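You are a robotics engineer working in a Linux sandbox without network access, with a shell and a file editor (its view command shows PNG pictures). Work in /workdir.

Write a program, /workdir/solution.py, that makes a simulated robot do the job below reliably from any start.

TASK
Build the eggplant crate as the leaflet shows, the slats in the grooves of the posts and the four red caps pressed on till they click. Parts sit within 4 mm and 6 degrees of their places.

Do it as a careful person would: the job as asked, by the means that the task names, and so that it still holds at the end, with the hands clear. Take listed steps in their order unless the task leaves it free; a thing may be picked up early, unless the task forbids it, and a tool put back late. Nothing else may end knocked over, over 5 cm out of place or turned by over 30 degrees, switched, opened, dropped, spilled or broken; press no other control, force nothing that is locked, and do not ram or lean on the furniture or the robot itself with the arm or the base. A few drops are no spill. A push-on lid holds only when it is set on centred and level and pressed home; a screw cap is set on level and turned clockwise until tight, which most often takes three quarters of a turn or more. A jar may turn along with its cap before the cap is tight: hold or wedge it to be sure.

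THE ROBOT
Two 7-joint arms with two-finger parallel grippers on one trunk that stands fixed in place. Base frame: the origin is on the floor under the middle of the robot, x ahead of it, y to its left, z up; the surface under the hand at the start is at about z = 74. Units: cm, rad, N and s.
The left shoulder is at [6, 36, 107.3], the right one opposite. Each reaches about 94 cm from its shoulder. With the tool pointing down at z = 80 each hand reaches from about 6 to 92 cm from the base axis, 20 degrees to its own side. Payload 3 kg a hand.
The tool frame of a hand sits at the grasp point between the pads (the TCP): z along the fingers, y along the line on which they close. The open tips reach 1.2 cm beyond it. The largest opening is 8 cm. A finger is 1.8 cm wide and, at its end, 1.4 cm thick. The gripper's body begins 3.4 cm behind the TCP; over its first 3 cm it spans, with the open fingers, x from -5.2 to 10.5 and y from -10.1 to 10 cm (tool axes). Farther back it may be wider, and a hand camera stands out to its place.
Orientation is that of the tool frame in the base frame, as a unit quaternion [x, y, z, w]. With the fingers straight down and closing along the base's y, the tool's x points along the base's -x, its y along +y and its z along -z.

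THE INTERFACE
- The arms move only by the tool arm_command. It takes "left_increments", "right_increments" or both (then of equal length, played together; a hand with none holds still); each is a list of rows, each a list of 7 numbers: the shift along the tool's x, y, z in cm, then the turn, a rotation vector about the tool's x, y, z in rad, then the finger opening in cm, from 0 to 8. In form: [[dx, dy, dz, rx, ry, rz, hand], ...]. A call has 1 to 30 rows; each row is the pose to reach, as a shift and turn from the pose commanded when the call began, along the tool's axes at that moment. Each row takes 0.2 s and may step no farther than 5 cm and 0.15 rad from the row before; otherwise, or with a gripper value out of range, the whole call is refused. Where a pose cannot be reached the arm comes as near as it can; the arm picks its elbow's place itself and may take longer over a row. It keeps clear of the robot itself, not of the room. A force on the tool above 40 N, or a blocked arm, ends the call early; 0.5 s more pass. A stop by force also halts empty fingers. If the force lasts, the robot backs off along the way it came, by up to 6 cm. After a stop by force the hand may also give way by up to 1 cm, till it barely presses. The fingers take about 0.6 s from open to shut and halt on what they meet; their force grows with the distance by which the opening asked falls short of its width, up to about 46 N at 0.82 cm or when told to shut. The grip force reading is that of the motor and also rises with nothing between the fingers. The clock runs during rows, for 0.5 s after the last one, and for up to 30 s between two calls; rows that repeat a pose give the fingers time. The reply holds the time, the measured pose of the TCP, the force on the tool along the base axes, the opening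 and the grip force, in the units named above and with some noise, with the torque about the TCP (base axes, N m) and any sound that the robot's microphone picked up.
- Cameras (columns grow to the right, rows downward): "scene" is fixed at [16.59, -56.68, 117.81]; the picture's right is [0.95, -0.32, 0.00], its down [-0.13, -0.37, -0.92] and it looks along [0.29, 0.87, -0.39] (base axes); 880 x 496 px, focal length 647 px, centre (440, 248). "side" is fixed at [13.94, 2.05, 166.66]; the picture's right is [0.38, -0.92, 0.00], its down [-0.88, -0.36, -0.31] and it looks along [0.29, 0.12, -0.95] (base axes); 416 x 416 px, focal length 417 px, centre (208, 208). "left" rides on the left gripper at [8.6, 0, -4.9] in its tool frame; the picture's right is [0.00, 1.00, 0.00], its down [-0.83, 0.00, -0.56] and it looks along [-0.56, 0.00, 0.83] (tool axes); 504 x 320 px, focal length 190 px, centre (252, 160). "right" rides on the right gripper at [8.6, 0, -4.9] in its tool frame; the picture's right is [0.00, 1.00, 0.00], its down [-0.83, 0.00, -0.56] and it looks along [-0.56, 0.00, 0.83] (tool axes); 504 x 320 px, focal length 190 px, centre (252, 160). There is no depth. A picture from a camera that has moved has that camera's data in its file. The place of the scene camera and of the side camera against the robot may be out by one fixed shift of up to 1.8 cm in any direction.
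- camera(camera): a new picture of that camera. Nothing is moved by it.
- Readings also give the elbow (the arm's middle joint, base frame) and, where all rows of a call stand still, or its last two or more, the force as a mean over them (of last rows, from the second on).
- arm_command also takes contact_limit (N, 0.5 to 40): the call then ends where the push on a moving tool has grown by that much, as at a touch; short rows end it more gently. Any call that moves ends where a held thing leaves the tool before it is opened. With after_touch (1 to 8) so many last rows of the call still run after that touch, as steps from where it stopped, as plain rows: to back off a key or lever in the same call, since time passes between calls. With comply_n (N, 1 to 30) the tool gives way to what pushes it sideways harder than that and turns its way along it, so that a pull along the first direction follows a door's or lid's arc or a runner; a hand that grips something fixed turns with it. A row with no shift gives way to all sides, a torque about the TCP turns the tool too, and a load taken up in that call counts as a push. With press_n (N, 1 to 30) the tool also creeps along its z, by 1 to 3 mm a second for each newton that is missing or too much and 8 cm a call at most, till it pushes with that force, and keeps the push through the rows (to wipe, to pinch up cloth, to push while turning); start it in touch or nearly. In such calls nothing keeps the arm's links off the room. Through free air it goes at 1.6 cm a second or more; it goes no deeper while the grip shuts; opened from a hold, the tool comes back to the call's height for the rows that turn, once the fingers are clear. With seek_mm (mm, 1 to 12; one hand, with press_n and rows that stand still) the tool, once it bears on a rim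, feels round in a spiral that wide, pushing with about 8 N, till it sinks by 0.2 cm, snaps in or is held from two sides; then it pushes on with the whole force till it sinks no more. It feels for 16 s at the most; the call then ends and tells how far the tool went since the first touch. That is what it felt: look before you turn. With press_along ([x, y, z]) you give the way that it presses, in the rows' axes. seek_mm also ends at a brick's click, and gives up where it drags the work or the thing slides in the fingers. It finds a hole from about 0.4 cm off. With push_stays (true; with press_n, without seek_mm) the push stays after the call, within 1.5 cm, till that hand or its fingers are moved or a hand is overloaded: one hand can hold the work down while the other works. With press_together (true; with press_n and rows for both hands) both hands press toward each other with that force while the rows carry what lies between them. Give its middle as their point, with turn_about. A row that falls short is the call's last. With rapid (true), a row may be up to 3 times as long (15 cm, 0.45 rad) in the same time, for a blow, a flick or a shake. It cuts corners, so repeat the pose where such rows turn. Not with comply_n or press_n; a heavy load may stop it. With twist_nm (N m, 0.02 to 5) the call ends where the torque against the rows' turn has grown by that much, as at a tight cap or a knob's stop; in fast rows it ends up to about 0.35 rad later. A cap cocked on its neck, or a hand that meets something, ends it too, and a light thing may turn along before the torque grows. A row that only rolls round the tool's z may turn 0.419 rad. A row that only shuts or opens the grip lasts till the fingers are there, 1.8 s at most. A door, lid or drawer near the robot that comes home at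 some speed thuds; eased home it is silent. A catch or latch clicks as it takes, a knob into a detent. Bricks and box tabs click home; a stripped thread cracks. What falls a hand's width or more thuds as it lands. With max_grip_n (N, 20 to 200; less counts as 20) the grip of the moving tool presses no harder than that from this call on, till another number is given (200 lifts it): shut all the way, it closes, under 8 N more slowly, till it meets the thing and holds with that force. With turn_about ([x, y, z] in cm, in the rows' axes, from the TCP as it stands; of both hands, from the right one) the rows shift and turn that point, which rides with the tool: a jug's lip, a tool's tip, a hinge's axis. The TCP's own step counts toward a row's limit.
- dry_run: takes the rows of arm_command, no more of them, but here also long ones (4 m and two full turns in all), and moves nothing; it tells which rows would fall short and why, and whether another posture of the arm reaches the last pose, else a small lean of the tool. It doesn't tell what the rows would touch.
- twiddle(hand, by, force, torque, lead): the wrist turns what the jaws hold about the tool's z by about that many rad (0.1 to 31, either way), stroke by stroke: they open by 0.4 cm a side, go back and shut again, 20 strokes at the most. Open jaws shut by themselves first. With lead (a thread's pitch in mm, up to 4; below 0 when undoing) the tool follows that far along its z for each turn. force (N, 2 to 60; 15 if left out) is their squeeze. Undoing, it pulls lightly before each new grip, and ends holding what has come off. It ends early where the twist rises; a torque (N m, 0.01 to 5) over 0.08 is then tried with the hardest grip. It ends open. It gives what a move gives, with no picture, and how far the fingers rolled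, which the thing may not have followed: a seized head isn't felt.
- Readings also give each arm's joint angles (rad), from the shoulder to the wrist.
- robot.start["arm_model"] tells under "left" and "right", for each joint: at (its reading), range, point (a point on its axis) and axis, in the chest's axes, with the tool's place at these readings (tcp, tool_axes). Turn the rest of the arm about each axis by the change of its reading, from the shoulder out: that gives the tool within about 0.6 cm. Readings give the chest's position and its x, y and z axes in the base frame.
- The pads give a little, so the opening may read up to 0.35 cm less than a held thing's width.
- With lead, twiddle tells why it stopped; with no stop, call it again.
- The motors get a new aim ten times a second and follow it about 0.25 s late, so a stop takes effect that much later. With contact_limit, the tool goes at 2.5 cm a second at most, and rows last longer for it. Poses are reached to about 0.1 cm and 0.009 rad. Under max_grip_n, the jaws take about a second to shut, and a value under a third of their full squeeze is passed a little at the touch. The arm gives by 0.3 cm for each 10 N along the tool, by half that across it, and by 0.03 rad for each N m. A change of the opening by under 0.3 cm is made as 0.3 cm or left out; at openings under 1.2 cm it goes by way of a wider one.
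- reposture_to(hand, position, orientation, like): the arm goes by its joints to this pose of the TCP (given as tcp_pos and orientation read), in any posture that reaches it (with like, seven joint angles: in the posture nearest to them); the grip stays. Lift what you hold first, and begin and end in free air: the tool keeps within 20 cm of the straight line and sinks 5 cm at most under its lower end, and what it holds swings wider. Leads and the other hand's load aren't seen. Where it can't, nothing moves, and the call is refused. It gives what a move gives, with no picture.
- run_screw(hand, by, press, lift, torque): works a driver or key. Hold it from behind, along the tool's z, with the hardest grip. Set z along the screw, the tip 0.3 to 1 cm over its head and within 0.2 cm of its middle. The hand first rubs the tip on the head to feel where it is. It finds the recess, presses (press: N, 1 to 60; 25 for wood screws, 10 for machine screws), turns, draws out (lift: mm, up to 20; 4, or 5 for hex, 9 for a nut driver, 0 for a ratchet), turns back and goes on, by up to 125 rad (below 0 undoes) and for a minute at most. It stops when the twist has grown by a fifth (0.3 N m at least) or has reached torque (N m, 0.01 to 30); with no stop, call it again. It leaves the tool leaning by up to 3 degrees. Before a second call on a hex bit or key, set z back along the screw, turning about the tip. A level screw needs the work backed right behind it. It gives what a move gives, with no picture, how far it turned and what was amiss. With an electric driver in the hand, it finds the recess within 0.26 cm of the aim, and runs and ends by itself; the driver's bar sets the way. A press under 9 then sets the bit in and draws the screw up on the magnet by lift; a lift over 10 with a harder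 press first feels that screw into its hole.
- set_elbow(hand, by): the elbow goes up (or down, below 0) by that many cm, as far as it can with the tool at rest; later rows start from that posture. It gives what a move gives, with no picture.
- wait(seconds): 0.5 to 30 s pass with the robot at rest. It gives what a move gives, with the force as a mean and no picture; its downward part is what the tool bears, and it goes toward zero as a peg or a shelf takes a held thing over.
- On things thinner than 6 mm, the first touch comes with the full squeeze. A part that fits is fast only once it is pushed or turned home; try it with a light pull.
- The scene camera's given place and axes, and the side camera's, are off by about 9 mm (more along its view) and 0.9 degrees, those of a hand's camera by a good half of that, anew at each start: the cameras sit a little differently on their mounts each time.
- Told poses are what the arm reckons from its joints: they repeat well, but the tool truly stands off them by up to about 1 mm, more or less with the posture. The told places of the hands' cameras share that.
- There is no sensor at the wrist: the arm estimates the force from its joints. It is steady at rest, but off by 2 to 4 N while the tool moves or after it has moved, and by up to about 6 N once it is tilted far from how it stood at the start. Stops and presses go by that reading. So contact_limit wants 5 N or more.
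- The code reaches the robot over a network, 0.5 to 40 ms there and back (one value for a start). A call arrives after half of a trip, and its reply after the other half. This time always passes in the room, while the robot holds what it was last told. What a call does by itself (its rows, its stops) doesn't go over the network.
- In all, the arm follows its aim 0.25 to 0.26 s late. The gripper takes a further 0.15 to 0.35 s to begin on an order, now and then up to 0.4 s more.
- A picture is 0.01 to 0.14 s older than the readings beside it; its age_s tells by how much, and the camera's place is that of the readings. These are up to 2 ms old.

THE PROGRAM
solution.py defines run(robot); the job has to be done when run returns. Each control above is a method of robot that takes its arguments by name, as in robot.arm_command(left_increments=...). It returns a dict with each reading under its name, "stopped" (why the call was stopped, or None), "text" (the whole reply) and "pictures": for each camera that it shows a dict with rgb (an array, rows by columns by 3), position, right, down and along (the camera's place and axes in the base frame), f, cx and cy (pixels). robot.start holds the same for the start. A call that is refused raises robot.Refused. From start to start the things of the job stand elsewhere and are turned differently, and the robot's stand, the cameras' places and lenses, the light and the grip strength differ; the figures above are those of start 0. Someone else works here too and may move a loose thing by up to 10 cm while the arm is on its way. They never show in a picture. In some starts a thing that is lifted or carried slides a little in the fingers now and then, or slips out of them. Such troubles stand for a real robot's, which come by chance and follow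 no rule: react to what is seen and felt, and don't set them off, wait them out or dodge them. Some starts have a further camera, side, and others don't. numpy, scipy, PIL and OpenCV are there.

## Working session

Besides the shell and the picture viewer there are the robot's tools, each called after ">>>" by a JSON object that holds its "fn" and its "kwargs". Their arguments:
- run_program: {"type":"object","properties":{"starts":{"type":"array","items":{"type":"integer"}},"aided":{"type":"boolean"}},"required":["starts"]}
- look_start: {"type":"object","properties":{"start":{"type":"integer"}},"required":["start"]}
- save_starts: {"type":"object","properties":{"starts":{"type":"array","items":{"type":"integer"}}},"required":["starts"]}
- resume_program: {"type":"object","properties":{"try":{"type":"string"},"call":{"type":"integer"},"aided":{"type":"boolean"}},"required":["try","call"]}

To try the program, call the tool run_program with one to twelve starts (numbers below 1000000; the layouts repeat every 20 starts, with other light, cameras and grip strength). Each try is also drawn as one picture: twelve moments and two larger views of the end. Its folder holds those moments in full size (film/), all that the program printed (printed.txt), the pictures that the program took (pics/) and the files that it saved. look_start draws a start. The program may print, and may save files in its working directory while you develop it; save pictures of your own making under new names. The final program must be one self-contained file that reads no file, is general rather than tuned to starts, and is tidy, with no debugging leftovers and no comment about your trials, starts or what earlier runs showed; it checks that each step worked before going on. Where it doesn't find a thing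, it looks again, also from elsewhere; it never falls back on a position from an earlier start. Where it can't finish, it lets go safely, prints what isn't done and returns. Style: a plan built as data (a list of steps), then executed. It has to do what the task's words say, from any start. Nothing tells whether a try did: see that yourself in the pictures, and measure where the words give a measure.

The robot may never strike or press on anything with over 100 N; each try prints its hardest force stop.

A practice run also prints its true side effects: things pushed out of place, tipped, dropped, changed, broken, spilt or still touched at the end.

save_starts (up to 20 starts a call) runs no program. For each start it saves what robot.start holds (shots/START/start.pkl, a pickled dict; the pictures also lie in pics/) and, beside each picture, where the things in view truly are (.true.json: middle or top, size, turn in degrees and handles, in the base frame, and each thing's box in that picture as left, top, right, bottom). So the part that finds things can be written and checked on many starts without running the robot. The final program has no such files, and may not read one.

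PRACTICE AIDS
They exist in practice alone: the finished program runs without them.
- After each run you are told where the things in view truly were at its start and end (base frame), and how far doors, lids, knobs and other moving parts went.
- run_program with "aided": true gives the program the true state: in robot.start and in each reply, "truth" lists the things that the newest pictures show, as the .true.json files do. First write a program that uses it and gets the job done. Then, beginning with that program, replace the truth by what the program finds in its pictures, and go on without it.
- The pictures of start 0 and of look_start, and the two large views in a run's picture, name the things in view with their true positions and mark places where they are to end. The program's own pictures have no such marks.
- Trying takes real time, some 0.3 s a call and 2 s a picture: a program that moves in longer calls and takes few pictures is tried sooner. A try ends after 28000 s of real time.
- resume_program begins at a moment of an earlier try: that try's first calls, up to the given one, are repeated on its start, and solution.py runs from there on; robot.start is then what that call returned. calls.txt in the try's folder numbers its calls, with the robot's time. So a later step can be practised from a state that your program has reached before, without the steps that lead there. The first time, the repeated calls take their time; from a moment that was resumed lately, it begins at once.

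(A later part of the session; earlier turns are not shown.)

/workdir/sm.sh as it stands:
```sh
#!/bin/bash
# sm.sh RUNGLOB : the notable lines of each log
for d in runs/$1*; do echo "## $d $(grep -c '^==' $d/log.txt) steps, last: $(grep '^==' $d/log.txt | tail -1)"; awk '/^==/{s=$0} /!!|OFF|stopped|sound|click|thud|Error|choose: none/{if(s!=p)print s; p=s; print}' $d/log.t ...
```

```bash
cd /workdir; sed -i 's/choose: none/slipped|left the tool|out of reach/' sm.sh; sed -i 's/| cut -c1/| sed -E "s\/\\{.contact_limit.: 7\\} stopped in row\/CL7 row\/; s\/\\(left hand\\): the force on the tool changed.*\/\/" | cut -c1/' sm.sh; for n in 0 1 5 6 7; do ./sm.sh "014_start$n/" 14 200; done | grep -v "raise \|run_path"
```

```text
## runs/014_start0/calls.txt  steps, last: 
## runs/014_start0/film  steps, last: 
## runs/014_start0/film.png  steps, last: 
## runs/014_start0/log.txt  steps, last: 
## runs/014_start0/pics  steps, last: 
## runs/014_start0/printed.txt  steps, last: 
## runs/014_start0/snaps.pkl  steps, last: 
## runs/014_start0/solution.py  steps, last: 
## runs/014_start0/state_00_call0.pkl  steps, last: 
## runs/014_start0/state_01_call31.pkl  steps, last: 
## runs/014_start0/state_02_call46.pkl  steps, last: 
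## runs/014_start0/state_03_call62.pkl  steps, last: 
## runs/014_start0/state_04_call79.pkl  steps, last: 
## runs/014_start0/state_05_call96.pkl  steps, last: 
## runs/014_start0/state_06_call113.pkl  steps, last: 
## runs/014_start0/state_07_call130.pkl  steps, last: 
## runs/014_start0/state_08_call147.pkl  steps, last: 
## runs/014_start0/state_09_call165.pkl  steps, last: 
## runs/014_start0/state_10_call182.pkl  steps, last: 
## runs/014_start0/state_11_call204.pkl  steps, last: 
## runs/014_start0/state_12_call229.pkl  steps, last: 
## runs/014_start0/tape.pkl  steps, last: 
## runs/014_start1/calls.txt  steps, last: 
## runs/014_start1/film  steps, last: 
## runs/014_start1/film.png  steps, last: 
## runs/014_start1/log.txt  steps, last: 
## runs/014_start1/pics  steps, last: 
## runs/014_start1/printed.txt  steps, last: 
## runs/014_start1/snaps.pkl  steps, last: 
## runs/014_start1/solution.py  steps, last: 
## runs/014_start1/state_00_call0.pkl  steps, last: 
## runs/014_start1/state_01_call30.pkl  steps, last: 
## runs/014_start1/state_02_call45.pkl  steps, last: 
## runs/014_start1/state_03_call61.pkl  steps, last: 
## runs/014_start1/state_04_call77.pkl  steps, last: 
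## runs/014_start1/state_05_call93.pkl  steps, last: 
## runs/014_start1/state_06_call110.pkl  steps, last: 
## runs/014_start1/state_07_call127.pkl  steps, last: 
## runs/014_start1/state_08_call144.pkl  steps, last: 
## runs/014_start1/state_09_call170.pkl  steps, last: 
## runs/014_start1/state_10_call187.pkl  steps, last: 
## runs/014_start1/state_11_call211.pkl  steps, last: 
## runs/014_start1/tape.pkl  steps, last: 
## runs/014_start5/calls.txt  steps, last: 
## runs/014_start5/film  steps, last: 
## runs/014_start5/film.png  steps, last: 
## runs/014_start5/log.txt  steps, last: 
## runs/014_start5/pics  steps, last: 
## runs/014_start5/printed.txt  steps, last: 
## runs/014_start5/snaps.pkl  steps, last: 
## runs/014_start5/solution.py  steps, last: 
## runs/014_start5/state_00_call0.pkl  steps, last: 
## runs/014_start5/state_01_call28.pkl  steps, last: 
## runs/014_start5/state_02_call43.pkl  steps, last: 
## runs/014_start5/state_03_call59.pkl  steps, last: 
## runs/014_start5/state_04_call76.pkl  steps, last: 
## runs/014_start5/state_05_call93.pkl  steps, last: 
## runs/014_start5/state_06_call110.pkl  steps, last: 
## runs/014_start5/state_07_call127.pkl  steps, last: 
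## runs/014_start5/state_08_call144.pkl  steps, last: 
## runs/014_start5/state_09_call161.pkl  steps, last: 
## runs/014_start5/state_10_call177.pkl  steps, last: 
## runs/014_start5/state_11_call201.pkl  steps, last: 
## runs/014_start5/state_12_call227.pkl  steps, last: 
## runs/014_start5/tape.pkl  steps, last: 
## runs/014_start6/calls.txt  steps, last: 
## runs/014_start6/film  steps, last: 
## runs/014_start6/film.png  steps, last: 
## runs/014_start6/log.txt  steps, last: 
## runs/014_start6/pics  steps, last: 
## runs/014_start6/printed.txt  steps, last: 
## runs/014_start6/snaps.pkl  steps, last: 
## runs/014_start6/solution.py  steps, last: 
## runs/014_start6/state_00_call0.pkl  steps, last: 
## runs/014_start6/state_01_call30.pkl  steps, last: 
## runs/014_start6/state_02_call51.pkl  steps, last: 
## runs/014_start6/state_03_call67.pkl  steps, last: 
## runs/014_start6/state_04_call83.pkl  steps, last: 
## runs/014_start6/state_05_call99.pkl  steps, last: 
## runs/014_start6/state_06_call116.pkl  steps, last: 
## runs/014_start6/state_07_call133.pkl  steps, last: 
## runs/014_start6/state_08_call151.pkl  steps, last: 
## runs/014_start6/tape.pkl  steps, last: 
## runs/014_start7/calls.txt  steps, last: 
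## runs/014_start7/film  steps, last: 
## runs/014_start7/film.png  steps, last: 
## runs/014_start7/log.txt  steps, last: 
## runs/014_start7/pics  steps, last: 
## runs/014_start7/printed.txt  steps, last: 
## runs/014_start7/snaps.pkl  steps, last: 
## runs/014_start7/solution.py  steps, last: 
## runs/014_start7/state_00_call0.pkl  steps, last: 
## runs/014_start7/state_01_call30.pkl  steps, last: 
## runs/014_start7/state_02_call45.pkl  steps, last: 
## runs/014_start7/state_03_call61.pkl  steps, last: 
## runs/014_start7/state_04_call78.pkl  steps, last: 
## runs/014_start7/state_05_call96.pkl  steps, last: 
## runs/014_start7/state_06_call114.pkl  steps, last: 
## runs/014_start7/state_07_call131.pkl  steps, last: 
## runs/014_start7/state_08_call148.pkl  steps, last: 
## runs/014_start7/state_09_call165.pkl  steps, last: 
## runs/014_start7/state_10_call181.pkl  steps, last: 
## runs/014_start7/state_11_call197.pkl  steps, last: 
## runs/014_start7/state_12_call222.pkl  steps, last: 
## runs/014_start7/state_13_call238.pkl  steps, last: 
## runs/014_start7/state_14_call254.pkl  steps, last: 
## runs/014_start7/state_15_call254.pkl  steps, last: 
## runs/014_start7/state_16_call278.pkl  steps, last: 
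## runs/014_start7/tape.pkl  steps, last: grep: runs/014_start0/calls.txt/log.txt: Not a directory
grep: runs/014_start0/calls.txt/log.txt: Not a directory
awk: fatal: cannot open file `runs/014_start0/calls.txt/log.txt' for reading: Not a directory
grep: runs/014_start0/film/log.txt: No such file or directory
grep: runs/014_start0/film/log.txt: No such file or directory
awk: fatal: cannot open file `runs/014_start0/film/log.txt' for reading: No such file or directory
grep: runs/014_start0/film.png/log.txt: Not a directory
grep: runs/014_start0/film.png/log.txt: Not a directory
awk: fatal: cannot open file `runs/014_start0/film.png/log.txt' for reading: Not a directory
grep: runs/014_start0/log.txt/log.txt: Not a directory
grep: runs/014_start0/log.txt/log.txt: Not a directory
awk: fatal: cannot open file `runs/014_start0/log.txt/log.txt' for reading: Not a directory
grep: runs/014_start0/pics/log.txt: No such file or directory
grep: runs/014_start0/pics/log.txt: No such file or directory
awk: fatal: cannot open file `runs/014_start0/pics/log.txt' for reading: No such file or directory
grep: runs/014_start0/printed.txt/log.txt: Not a directory
grep: runs/014_start0/printed.txt/log.txt: Not a directory
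awk: fatal: cannot open file `runs/014_start0/printed.txt/log.txt' for reading: Not a directory
grep: runs/014_start0/snaps.pkl/log.txt: Not a directory
grep: runs/014_start0/snaps.pkl/log.txt: Not a directory
awk: fatal: cannot open file `runs/014_start0/snaps.pkl/log.txt' for reading: Not a directory
grep: runs/014_start0/solution.py/log.txt: Not a directory
grep: runs/014_start0/solution.py/log.txt: Not a directory
awk: fatal: cannot open file `runs/014_start0/solution.py/log.txt' for reading: Not a directory
grep: runs/014_start0/state_00_call0.pkl/log.txt: Not a directory
grep: runs/014_start0/state_00_call0.pkl/log.txt: Not a directory
awk: fatal: cannot open file `runs/014_start0/state_00_call0.pkl/log.txt' for reading: Not a directory
grep: runs/014_start0/state_01_call31.pkl/log.txt: Not a directory
grep: runs/014_start0/state_01_call31.pkl/log.txt: Not a directory
awk: fatal: cannot open file `runs/014_start0/state_01_call31.pkl/log.txt' for reading: Not a directory
grep: runs/014_start0/state_02_call46.pkl/log.txt: Not a directory
grep: runs/014_start0/state_02_call46.pkl/log.txt: Not a directory
awk: fatal: cannot open file `runs/014_start0/state_02_call46.pkl/log.txt' for reading: Not a directory
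grep: runs/014_start0/state_03_call62.pkl/log.txt: Not a directory
grep: runs/014_start0/state_03_call62.pkl/log.txt: Not a directory
awk: fatal: cannot open file `runs/014_start0/state_03_call62.pkl/log.txt' for reading: Not a directory
grep: runs/014_start0/state_04_call79.pkl/log.txt: Not a directory
grep: runs/014_start0/state_04_call79.pkl/log.txt: Not a directory
awk: fatal: cannot open file `runs/014_start0/state_04_call79.pkl/log.txt' for reading: Not a directory
grep: runs/014_start0/state_05_call96.pkl/log.txt: Not a directory
grep: runs/014_start0/state_05_call96.pkl/log.txt: Not a directory
awk: fatal: cannot open file `runs/014_start0/state_05_call96.pkl/log.txt' for reading: Not a directory
grep: runs/014_start0/state_06_call113.pkl/log.txt: Not a directory
grep: runs/014_start0/state_06_call113.pkl/log.txt: Not a directory
awk: fatal: cannot open file `runs/014_start0/state_06_call113.pkl/log.txt' for reading: Not a directory
grep: runs/014_start0/state_07_call130.pkl/log.txt: Not a directory
grep: runs/014_start0/state_07_call130.pkl/log.txt: Not a directory
awk: fatal: cannot open file `runs/014_start0/state_07_call130.pkl/log.txt' for reading: Not a directory
grep: runs/014_start0/state_08_call147.pkl/log.txt: Not a directory
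grep: runs/014_start0/state_08_call147.pkl/log.txt: Not a directory
awk: fatal: cannot open file `runs/014_start0/state_08_call147.pkl/log.txt' for reading: Not a directory
grep: runs/014_start0/state_09_call165.pkl/log.txt: Not a directory
grep: runs/014_start0/state_09_call165.pkl/log.txt: Not a directory
awk: fatal: cannot open file `runs/014_start0/state_09_call165.pkl/log.txt' for reading: Not a directory
grep: runs/014_start0/state_10_call182.pkl/log.txt: Not a directory
grep: runs/014_start0/state_10_call182.pkl/log.txt: Not a directory
awk: fatal: cannot open file `runs/014_start0/state_10_call182.pkl/log.txt' for reading: Not a directory
grep: runs/014_start0/state_11_call204.pkl/log.txt: Not a directory
grep: runs/014_start0/state_11_call204.pkl/log.txt: Not a directory
awk: fatal: cannot open file `runs/014_start0/state_11_call204.pkl/log.txt' for reading: Not a directory
grep: runs/014_start0/state_12_call229.pkl/log.txt: Not a directory
grep: runs/014_start0/state_12_call229.pkl/log.txt: Not a directory
awk: fatal: cannot open file `runs/014_start0/state_12_call229.pkl/log.txt' for reading: Not a directory
grep: runs/014_start0/tape.pkl/log.txt: Not a directory
grep: runs/014_start0/tape.pkl/log.txt: Not a directory
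awk: fatal: cannot open file `runs/014_start0/tape.pkl/log.txt' for reading: Not a directory
grep: runs/014_start1/calls.txt/log.txt: Not a directory
grep: runs/014_start1/calls.txt/log.txt: Not a directory
awk: fatal: cannot open file `runs/014_start1/calls.txt/log.txt' for reading: Not a directory
grep: runs/014_start1/film/log.txt: No such file or directory
grep: runs/014_start1/film/log.txt: No such file or directory
awk: fatal: cannot open file `runs/014_start1/film/log.txt' for reading: No such file or directory
grep: runs/014_start1/film.png/log.txt: Not a directory
grep: runs/014_start1/film.png/log.txt: Not a directory
awk: fatal: cannot open file `runs/014_start1/film.png/log.txt' for reading: Not a directory
grep: runs/014_start1/log.txt/log.txt: Not a directory
grep: runs/014_start1/log.txt/log.txt: Not a directory
awk: fatal: cannot open file `runs/014_start1/log.txt/log.txt' for reading: Not a directory
grep: runs/014_start1/pics/log.txt: No such file or directory
grep: runs/014_start1/pics/log.txt: No such file or directory
awk: fatal: cannot open file `runs/014_start1/pics/log.txt' for reading: No such file or directory
grep: runs/014_start1/printed.txt/log.txt: Not a directory
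grep: runs/014_start1/printed.txt/log.txt: Not a directory
awk: fatal: cannot open file `runs/014_start1/printed.txt/log.txt' for reading: Not a directory
grep: runs/014_start1/snaps.pkl/log.txt: Not a directory
grep: runs/014_start1/snaps.pkl/log.txt: Not a directory
awk: fatal: cannot open file `runs/014_start1/snaps.pkl/log.txt' for reading: Not a directory
grep: runs/014_start1/solution.py/log.txt: Not a directory
grep: runs/014_start1/solution.py/log.txt: Not a directory
awk: fatal: cannot open file `runs/014_start1/solution.py/log.txt' for reading: Not a directory
grep: runs/014_start1/state_00_call0.pkl/log.txt: Not a directory
grep: runs/014_start1/state_00_call0.pkl/log.txt: Not a directory
awk: fatal: cannot open file `runs/014_start1/state_00_call0.pkl/log.txt' for reading: Not a directory
grep: runs/014_start1/state_01_call30.pkl/log.txt: Not a directory
grep: runs/014_start1/state_01_call30.pkl/log.txt: Not a directory
awk: fatal: cannot open file `runs/014_start1/state_01_call30.pkl/log.txt' for reading: Not a directory
grep: runs/014_start1/state_02_call45.pkl/log.txt: Not a directory
grep: runs/014_start1/state_02_call45.pkl/log.txt: Not a directory
awk: fatal: cannot open file `runs/014_start1/state_02_call45.pkl/log.txt' for reading: Not a directory
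grep: runs/014_start1/state_03_call61.pkl/log.txt: Not a directory
grep: runs/014_start1/state_03_call61.pkl/log.txt: Not a directory
awk: fatal: cannot open file `runs/014_start1/state_03_call61.pkl/log.txt' for reading: Not a directory
grep: runs/014_start1/state_04_call77.pkl/log.txt: Not a directory
grep: runs/014_start1/state_04_call77.pkl/log.txt: Not a directory
awk: fatal: cannot open file `runs/014_start1/state_04_call77.pkl/log.txt' for reading: Not a directory
grep: runs/014_start1/state_05_call93.pkl/log.txt: Not a directory
grep: runs/014_start1/state_05_call93.pkl/log.txt: Not a directory
awk: fatal: cannot open file `runs/014_start1/state_05_call93.pkl/log.txt' for reading: Not a directory
grep: runs/014_start1/state_06_call110.pkl/log.txt: Not a directory
grep: runs/014_start1/state_06_call110.pkl/log.txt: Not a directory
awk: fatal: cannot open file `runs/014_start1/state_06_call110.pkl/log.txt' for reading: Not a directory
grep: runs/014_start1/state_07_call127.pkl/log.txt: Not a directory
grep: runs/014_start1/state_07_call127.pkl/log.txt: Not a directory
awk: fatal: cannot open file `runs/014_start1/state_07_call127.pkl/log.txt' for reading: Not a directory
grep: runs/014_start1/state_08_call144.pkl/log.txt: Not a directory
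grep: runs/014_start1/state_08_call144.pkl/log.txt: Not a directory
awk: fatal: cannot open file `runs/014_start1/state_08_call144.pkl/log.txt' for reading: Not a directory
grep: runs/014_start1/state_09_call170.pkl/log.txt: Not a directory
grep: runs/014_start1/state_09_call170.pkl/log.txt: Not a directory
awk: fatal: cannot open file `runs/014_start1/state_09_call170.pkl/log.txt' for reading: Not a directory
grep: runs/014_start1/state_10_call187.pkl/log.txt: Not a directory
grep: runs/014_start1/state_10_call187.pkl/log.txt: Not a directory
awk: fatal: cannot open file `runs/014_start1/state_10_call187.pkl/log.txt' for reading: Not a directory
grep: runs/014_start1/state_11_call211.pkl/log.txt: Not a directory
grep: runs/014_start1/state_11_call211.pkl/log.txt: Not a directory
awk: fatal: cannot open file `runs/014_start1/state_11_call211.pkl/log.txt' for reading: Not a directory
grep: runs/014_start1/tape.pkl/log.txt: Not a directory
grep: runs/014_start1/tape.pkl/log.txt: Not a directory
awk: fatal: cannot open file `runs/014_start1/tape.pkl/log.txt' for reading: Not a directory
grep: runs/014_start5/calls.txt/log.txt: Not a directory
grep: runs/014_start5/calls.txt/log.txt: Not a directory
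awk: fatal: cannot open file `runs/014_start5/calls.txt/log.txt' for reading: Not a directory
grep: runs/014_start5/film/log.txt: No such file or directory
grep: runs/014_start5/film/log.txt: No such file or directory
awk: fatal: cannot open file `runs/014_start5/film/log.txt' for reading: No such file or directory
grep: runs/014_start5/film.png/log.txt: Not a directory
grep: runs/014_start5/film.png/log.txt: Not a directory
awk: fatal: cannot open file `runs/014_start5/film.png/log.txt' for reading: Not a directory
grep: runs/014_start5/log.txt/log.txt: Not a directory
grep: runs/014_start5/log.txt/log.txt: Not a directory
awk: fatal: cannot open file `runs/014_start5/log.txt/log.txt' for reading: Not a directory
grep: runs/014_start5/pics/log.txt: No such file or directory
grep: runs/014_start5/pics/log.txt: No such file or directory
awk: fatal: cannot open file `runs/014_start5/pics/log.txt' for reading: No such file or directory
grep: runs/014_start5/printed.txt/log.txt: Not a directory
grep: runs/014_start5/printed.txt/log.txt: Not a directory
awk: fatal: cannot open file `runs/014_start5/printed.txt/log.txt' for reading: Not a directory
grep: runs/014_start5/snaps.pkl/log.txt: Not a directory
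grep: runs/014_start5/snaps.pkl/log.txt: Not a directory
awk: fatal: cannot open file `runs/014_start5/snaps.pkl/log.txt' for reading: Not a directory
grep: runs/014_start5/solution.py/log.txt: Not a directory
grep: runs/014_start5/solution.py/log.txt: Not a directory
awk: fatal: cannot open file `runs/014_start5/solution.py/log.txt' for reading: Not a directory
grep: runs/014_start5/state_00_call0.pkl/log.txt: Not a directory
grep: runs/014_start5/state_00_call0.pkl/log.txt: Not a directory
awk: fatal: cannot open file `runs/014_start5/state_00_call0.pkl/log.txt' for reading: Not a directory
grep: runs/014_start5/state_01_call28.pkl/log.txt: Not a directory
grep: runs/014_start5/state_01_call28.pkl/log.txt: Not a directory
awk: fatal: cannot open file `runs/014_start5/state_01_call28.pkl/log.txt' for reading: Not a directory
grep: runs/014_start5/state_02_call43.pkl/log.txt: Not a directory
grep: runs/014_start5/state_02_call43.pkl/log.txt: Not a directory
awk: fatal: cannot open file `runs/014_start5/state_02_call43.pkl/log.txt' for reading: Not a directory
grep: runs/014_start5/state_03_call59.pkl/log.txt: Not a directory
grep: runs/014_start5/state_03_call59.pkl/log.txt: Not a directory
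< truncated lines 165-168 >
...014_start5/state_04_call76.pkl/log.txt' for reading: Not a directory
grep: runs/014_start5/state_05_call93.pkl/log.txt: Not a directory
grep: runs/014_start5/state_05_call93.pkl/log.txt: Not a directory
awk: fatal: cannot open file `runs/014_start5/state_05_call93.pkl/log.txt' for reading: Not a directory
grep: runs/014_start5/state_06_call110.pkl/log.txt: Not a directory
grep: runs/014_start5/state_06_call110.pkl/log.txt: Not a directory
awk: fatal: cannot open file `runs/014_start5/state_06_call110.pkl/log.txt' for reading: Not a directory
grep: runs/014_start5/state_07_call127.pkl/log.txt: Not a directory
grep: runs/014_start5/state_07_call127.pkl/log.txt: Not a directory
awk: fatal: cannot open file `runs/014_start5/state_07_call127.pkl/log.txt' for reading: Not a directory
grep: runs/014_start5/state_08_call144.pkl/log.txt: Not a directory
grep: runs/014_start5/state_08_call144.pkl/log.txt: Not a directory
awk: fatal: cannot open file `runs/014_start5/state_08_call144.pkl/log.txt' for reading: Not a directory
grep: runs/014_start5/state_09_call161.pkl/log.txt: Not a directory
grep: runs/014_start5/state_09_call161.pkl/log.txt: Not a directory
awk: fatal: cannot open file `runs/014_start5/state_09_call161.pkl/log.txt' for reading: Not a directory
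grep: runs/014_start5/state_10_call177.pkl/log.txt: Not a directory
grep: runs/014_start5/state_10_call177.pkl/log.txt: Not a directory
awk: fatal: cannot open file `runs/014_start5/state_10_call177.pkl/log.txt' for reading: Not a directory
grep: runs/014_start5/state_11_call201.pkl/log.txt: Not a directory
grep: runs/014_start5/state_11_call201.pkl/log.txt: Not a directory
awk: fatal: cannot open file `runs/014_start5/state_11_call201.pkl/log.txt' for reading: Not a directory
grep: runs/014_start5/state_12_call227.pkl/log.txt: Not a directory
grep: runs/014_start5/state_12_call227.pkl/log.txt: Not a directory
awk: fatal: cannot open file `runs/014_start5/state_12_call227.pkl/log.txt' for reading: Not a directory
grep: runs/014_start5/tape.pkl/log.txt: Not a directory
grep: runs/014_start5/tape.pkl/log.txt: Not a directory
awk: fatal: cannot open file `runs/014_start5/tape.pkl/log.txt' for reading: Not a directory
grep: runs/014_start6/calls.txt/log.txt: Not a directory
grep: runs/014_start6/calls.txt/log.txt: Not a directory
awk: fatal: cannot open file `runs/014_start6/calls.txt/log.txt' for reading: Not a directory
grep: runs/014_start6/film/log.txt: No such file or directory
grep: runs/014_start6/film/log.txt: No such file or directory
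awk: fatal: cannot open file `runs/014_start6/film/log.txt' for reading: No such file or directory
grep: runs/014_start6/film.png/log.txt: Not a directory
grep: runs/014_start6/film.png/log.txt: Not a directory
awk: fatal: cannot open file `runs/014_start6/film.png/log.txt' for reading: Not a directory
grep: runs/014_start6/log.txt/log.txt: Not a directory
grep: runs/014_start6/log.txt/log.txt: Not a directory
awk: fatal: cannot open file `runs/014_start6/log.txt/log.txt' for reading: Not a directory
grep: runs/014_start6/pics/log.txt: No such file or directory
grep: runs/014_start6/pics/log.txt: No such file or directory
awk: fatal: cannot open file `runs/014_start6/pics/log.txt' for reading: No such file or directory
grep: runs/014_start6/printed.txt/log.txt: Not a directory
grep: runs/014_start6/printed.txt/log.txt: Not a directory
awk: fatal: cannot open file `runs/014_start6/printed.txt/log.txt' for reading: Not a directory
grep: runs/014_start6/snaps.pkl/log.txt: Not a directory
grep: runs/014_start6/snaps.pkl/log.txt: Not a directory
awk: fatal: cannot open file `runs/014_start6/snaps.pkl/log.txt' for reading: Not a directory
grep: runs/014_start6/solution.py/log.txt: Not a directory
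grep: runs/014_start6/solution.py/log.txt: Not a directory
awk: fatal: cannot open file `runs/014_start6/solution.py/log.txt' for reading: Not a directory
grep: runs/014_start6/state_00_call0.pkl/log.txt: Not a directory
grep: runs/014_start6/state_00_call0.pkl/log.txt: Not a directory
awk: fatal: cannot open file `runs/014_start6/state_00_call0.pkl/log.txt' for reading: Not a directory
grep: runs/014_start6/state_01_call30.pkl/log.txt: Not a directory
grep: runs/014_start6/state_01_call30.pkl/log.txt: Not a directory
awk: fatal: cannot open file `runs/014_start6/state_01_call30.pkl/log.txt' for reading: Not a directory
grep: runs/014_start6/state_02_call51.pkl/log.txt: Not a directory
grep: runs/014_start6/state_02_call51.pkl/log.txt: Not a directory
awk: fatal: cannot open file `runs/014_start6/state_02_call51.pkl/log.txt' for reading: Not a directory
grep: runs/014_start6/state_03_call67.pkl/log.txt: Not a directory
grep: runs/014_start6/state_03_call67.pkl/log.txt: Not a directory
awk: fatal: cannot open file `runs/014_start6/state_03_call67.pkl/log.txt' for reading: Not a directory
grep: runs/014_start6/state_04_call83.pkl/log.txt: Not a directory
grep: runs/014_start6/state_04_call83.pkl/log.txt: Not a directory
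awk: fatal: cannot open file `runs/014_start6/state_04_call83.pkl/log.txt' for reading: Not a directory
grep: runs/014_start6/state_05_call99.pkl/log.txt: Not a directory
grep: runs/014_start6/state_05_call99.pkl/log.txt: Not a directory
awk: fatal: cannot open file `runs/014_start6/state_05_call99.pkl/log.txt' for reading: Not a directory
grep: runs/014_start6/state_06_call116.pkl/log.txt: Not a directory
grep: runs/014_start6/state_06_call116.pkl/log.txt: Not a directory
awk: fatal: cannot open file `runs/014_start6/state_06_call116.pkl/log.txt' for reading: Not a directory
grep: runs/014_start6/state_07_call133.pkl/log.txt: Not a directory
grep: runs/014_start6/state_07_call133.pkl/log.txt: Not a directory
awk: fatal: cannot open file `runs/014_start6/state_07_call133.pkl/log.txt' for reading: Not a directory
grep: runs/014_start6/state_08_call151.pkl/log.txt: Not a directory
grep: runs/014_start6/state_08_call151.pkl/log.txt: Not a directory
awk: fatal: cannot open file `runs/014_start6/state_08_call151.pkl/log.txt' for reading: Not a directory
grep: runs/014_start6/tape.pkl/log.txt: Not a directory
grep: runs/014_start6/tape.pkl/log.txt: Not a directory
awk: fatal: cannot open file `runs/014_start6/tape.pkl/log.txt' for reading: Not a directory
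grep: runs/014_start7/calls.txt/log.txt: Not a directory
grep: runs/014_start7/calls.txt/log.txt: Not a directory
awk: fatal: cannot open file `runs/014_start7/calls.txt/log.txt' for reading: Not a directory
grep: runs/014_start7/film/log.txt: No such file or directory
grep: runs/014_start7/film/log.txt: No such file or directory
awk: fatal: cannot open file `runs/014_start7/film/log.txt' for reading: No such file or directory
grep: runs/014_start7/film.png/log.txt: Not a directory
grep: runs/014_start7/film.png/log.txt: Not a directory
awk: fatal: cannot open file `runs/014_start7/film.png/log.txt' for reading: Not a directory
grep: runs/014_start7/log.txt/log.txt: Not a directory
grep: runs/014_start7/log.txt/log.txt: Not a directory
awk: fatal: cannot open file `runs/014_start7/log.txt/log.txt' for reading: Not a directory
grep: runs/014_start7/pics/log.txt: No such file or directory
grep: runs/014_start7/pics/log.txt: No such file or directory
awk: fatal: cannot open file `runs/014_start7/pics/log.txt' for reading: No such file or directory
grep: runs/014_start7/printed.txt/log.txt: Not a directory
grep: runs/014_start7/printed.txt/log.txt: Not a directory
awk: fatal: cannot open file `runs/014_start7/printed.txt/log.txt' for reading: Not a directory
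grep: runs/014_start7/snaps.pkl/log.txt: Not a directory
grep: runs/014_start7/snaps.pkl/log.txt: Not a directory
awk: fatal: cannot open file `runs/014_start7/snaps.pkl/log.txt' for reading: Not a directory
grep: runs/014_start7/solution.py/log.txt: Not a directory
grep: runs/014_start7/solution.py/log.txt: Not a directory
awk: fatal: cannot open file `runs/014_start7/solution.py/log.txt' for reading: Not a directory
grep: runs/014_start7/state_00_call0.pkl/log.txt: Not a directory
grep: runs/014_start7/state_00_call0.pkl/log.txt: Not a directory
awk: fatal: cannot open file `runs/014_start7/state_00_call0.pkl/log.txt' for reading: Not a directory
grep: runs/014_start7/state_01_call30.pkl/log.txt: Not a directory
grep: runs/014_start7/state_01_call30.pkl/log.txt: Not a directory
awk: fatal: cannot open file `runs/014_start7/state_01_call30.pkl/log.txt' for reading: Not a directory
grep: runs/014_start7/state_02_call45.pkl/log.txt: Not a directory
grep: runs/014_start7/state_02_call45.pkl/log.txt: Not a directory
awk: fatal: cannot open file `runs/014_start7/state_02_call45.pkl/log.txt' for reading: Not a directory
grep: runs/014_start7/state_03_call61.pkl/log.txt: Not a directory
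grep: runs/014_start7/state_03_call61.pkl/log.txt: Not a directory
awk: fatal: cannot open file `runs/014_start7/state_03_call61.pkl/log.txt' for reading: Not a directory
grep: runs/014_start7/state_04_call78.pkl/log.txt: Not a directory
grep: runs/014_start7/state_04_call78.pkl/log.txt: Not a directory
awk: fatal: cannot open file `runs/014_start7/state_04_call78.pkl/log.txt' for reading: Not a directory
grep: runs/014_start7/state_05_call96.pkl/log.txt: Not a directory
grep: runs/014_start7/state_05_call96.pkl/log.txt: Not a directory
awk: fatal: cannot open file `runs/014_start7/state_05_call96.pkl/log.txt' for reading: Not a directory
grep: runs/014_start7/state_06_call114.pkl/log.txt: Not a directory
grep: runs/014_start7/state_06_call114.pkl/log.txt: Not a directory
awk: fatal: cannot open file `runs/014_start7/state_06_call114.pkl/log.txt' for reading: Not a directory
grep: runs/014_start7/state_07_call131.pkl/log.txt: Not a directory
grep: runs/014_start7/state_07_call131.pkl/log.txt: Not a directory
awk: fatal: cannot open file `runs/014_start7/state_07_call131.pkl/log.txt' for reading: Not a directory
grep: runs/014_start7/state_08_call148.pkl/log.txt: Not a directory
grep: runs/014_start7/state_08_call148.pkl/log.txt: Not a directory
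awk: fatal: cannot open file `runs/014_start7/state_08_call148.pkl/log.txt' for reading: Not a directory
grep: runs/014_start7/state_09_call165.pkl/log.txt: Not a directory
grep: runs/014_start7/state_09_call165.pkl/log.txt: Not a directory
awk: fatal: cannot open file `runs/014_start7/state_09_call165.pkl/log.txt' for reading: Not a directory
grep: runs/014_start7/state_10_call181.pkl/log.txt: Not a directory
grep: runs/014_start7/state_10_call181.pkl/log.txt: Not a directory
awk: fatal: cannot open file `runs/014_start7/state_10_call181.pkl/log.txt' for reading: Not a directory
grep: runs/014_start7/state_11_call197.pkl/log.txt: Not a directory
grep: runs/014_start7/state_11_call197.pkl/log.txt: Not a directory
awk: fatal: cannot open file `runs/014_start7/state_11_call197.pkl/log.txt' for reading: Not a directory
grep: runs/014_start7/state_12_call222.pkl/log.txt: Not a directory
grep: runs/014_start7/state_12_call222.pkl/log.txt: Not a directory
awk: fatal: cannot open file `runs/014_start7/state_12_call222.pkl/log.txt' for reading: Not a directory
grep: runs/014_start7/state_13_call238.pkl/log.txt: Not a directory
grep: runs/014_start7/state_13_call238.pkl/log.txt: Not a directory
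awk: fatal: cannot open file `runs/014_start7/state_13_call238.pkl/log.txt' for reading: Not a directory
grep: runs/014_start7/state_14_call254.pkl/log.txt: Not a directory
grep: runs/014_start7/state_14_call254.pkl/log.txt: Not a directory
awk: fatal: cannot open file `runs/014_start7/state_14_call254.pkl/log.txt' for reading: Not a directory
grep: runs/014_start7/state_15_call254.pkl/log.txt: Not a directory
grep: runs/014_start7/state_15_call254.pkl/log.txt: Not a directory
awk: fatal: cannot open file `runs/014_start7/state_15_call254.pkl/log.txt' for reading: Not a directory
grep: runs/014_start7/state_16_call278.pkl/log.txt: Not a directory
grep: runs/014_start7/state_16_call278.pkl/log.txt: Not a directory
awk: fatal: cannot open file `runs/014_start7/state_16_call278.pkl/log.txt' for reading: Not a directory
grep: runs/014_start7/tape.pkl/log.txt: Not a directory
grep: runs/014_start7/tape.pkl/log.txt: Not a directory
awk: fatal: cannot open file `runs/014_start7/tape.pkl/log.txt' for reading: Not a directory
```

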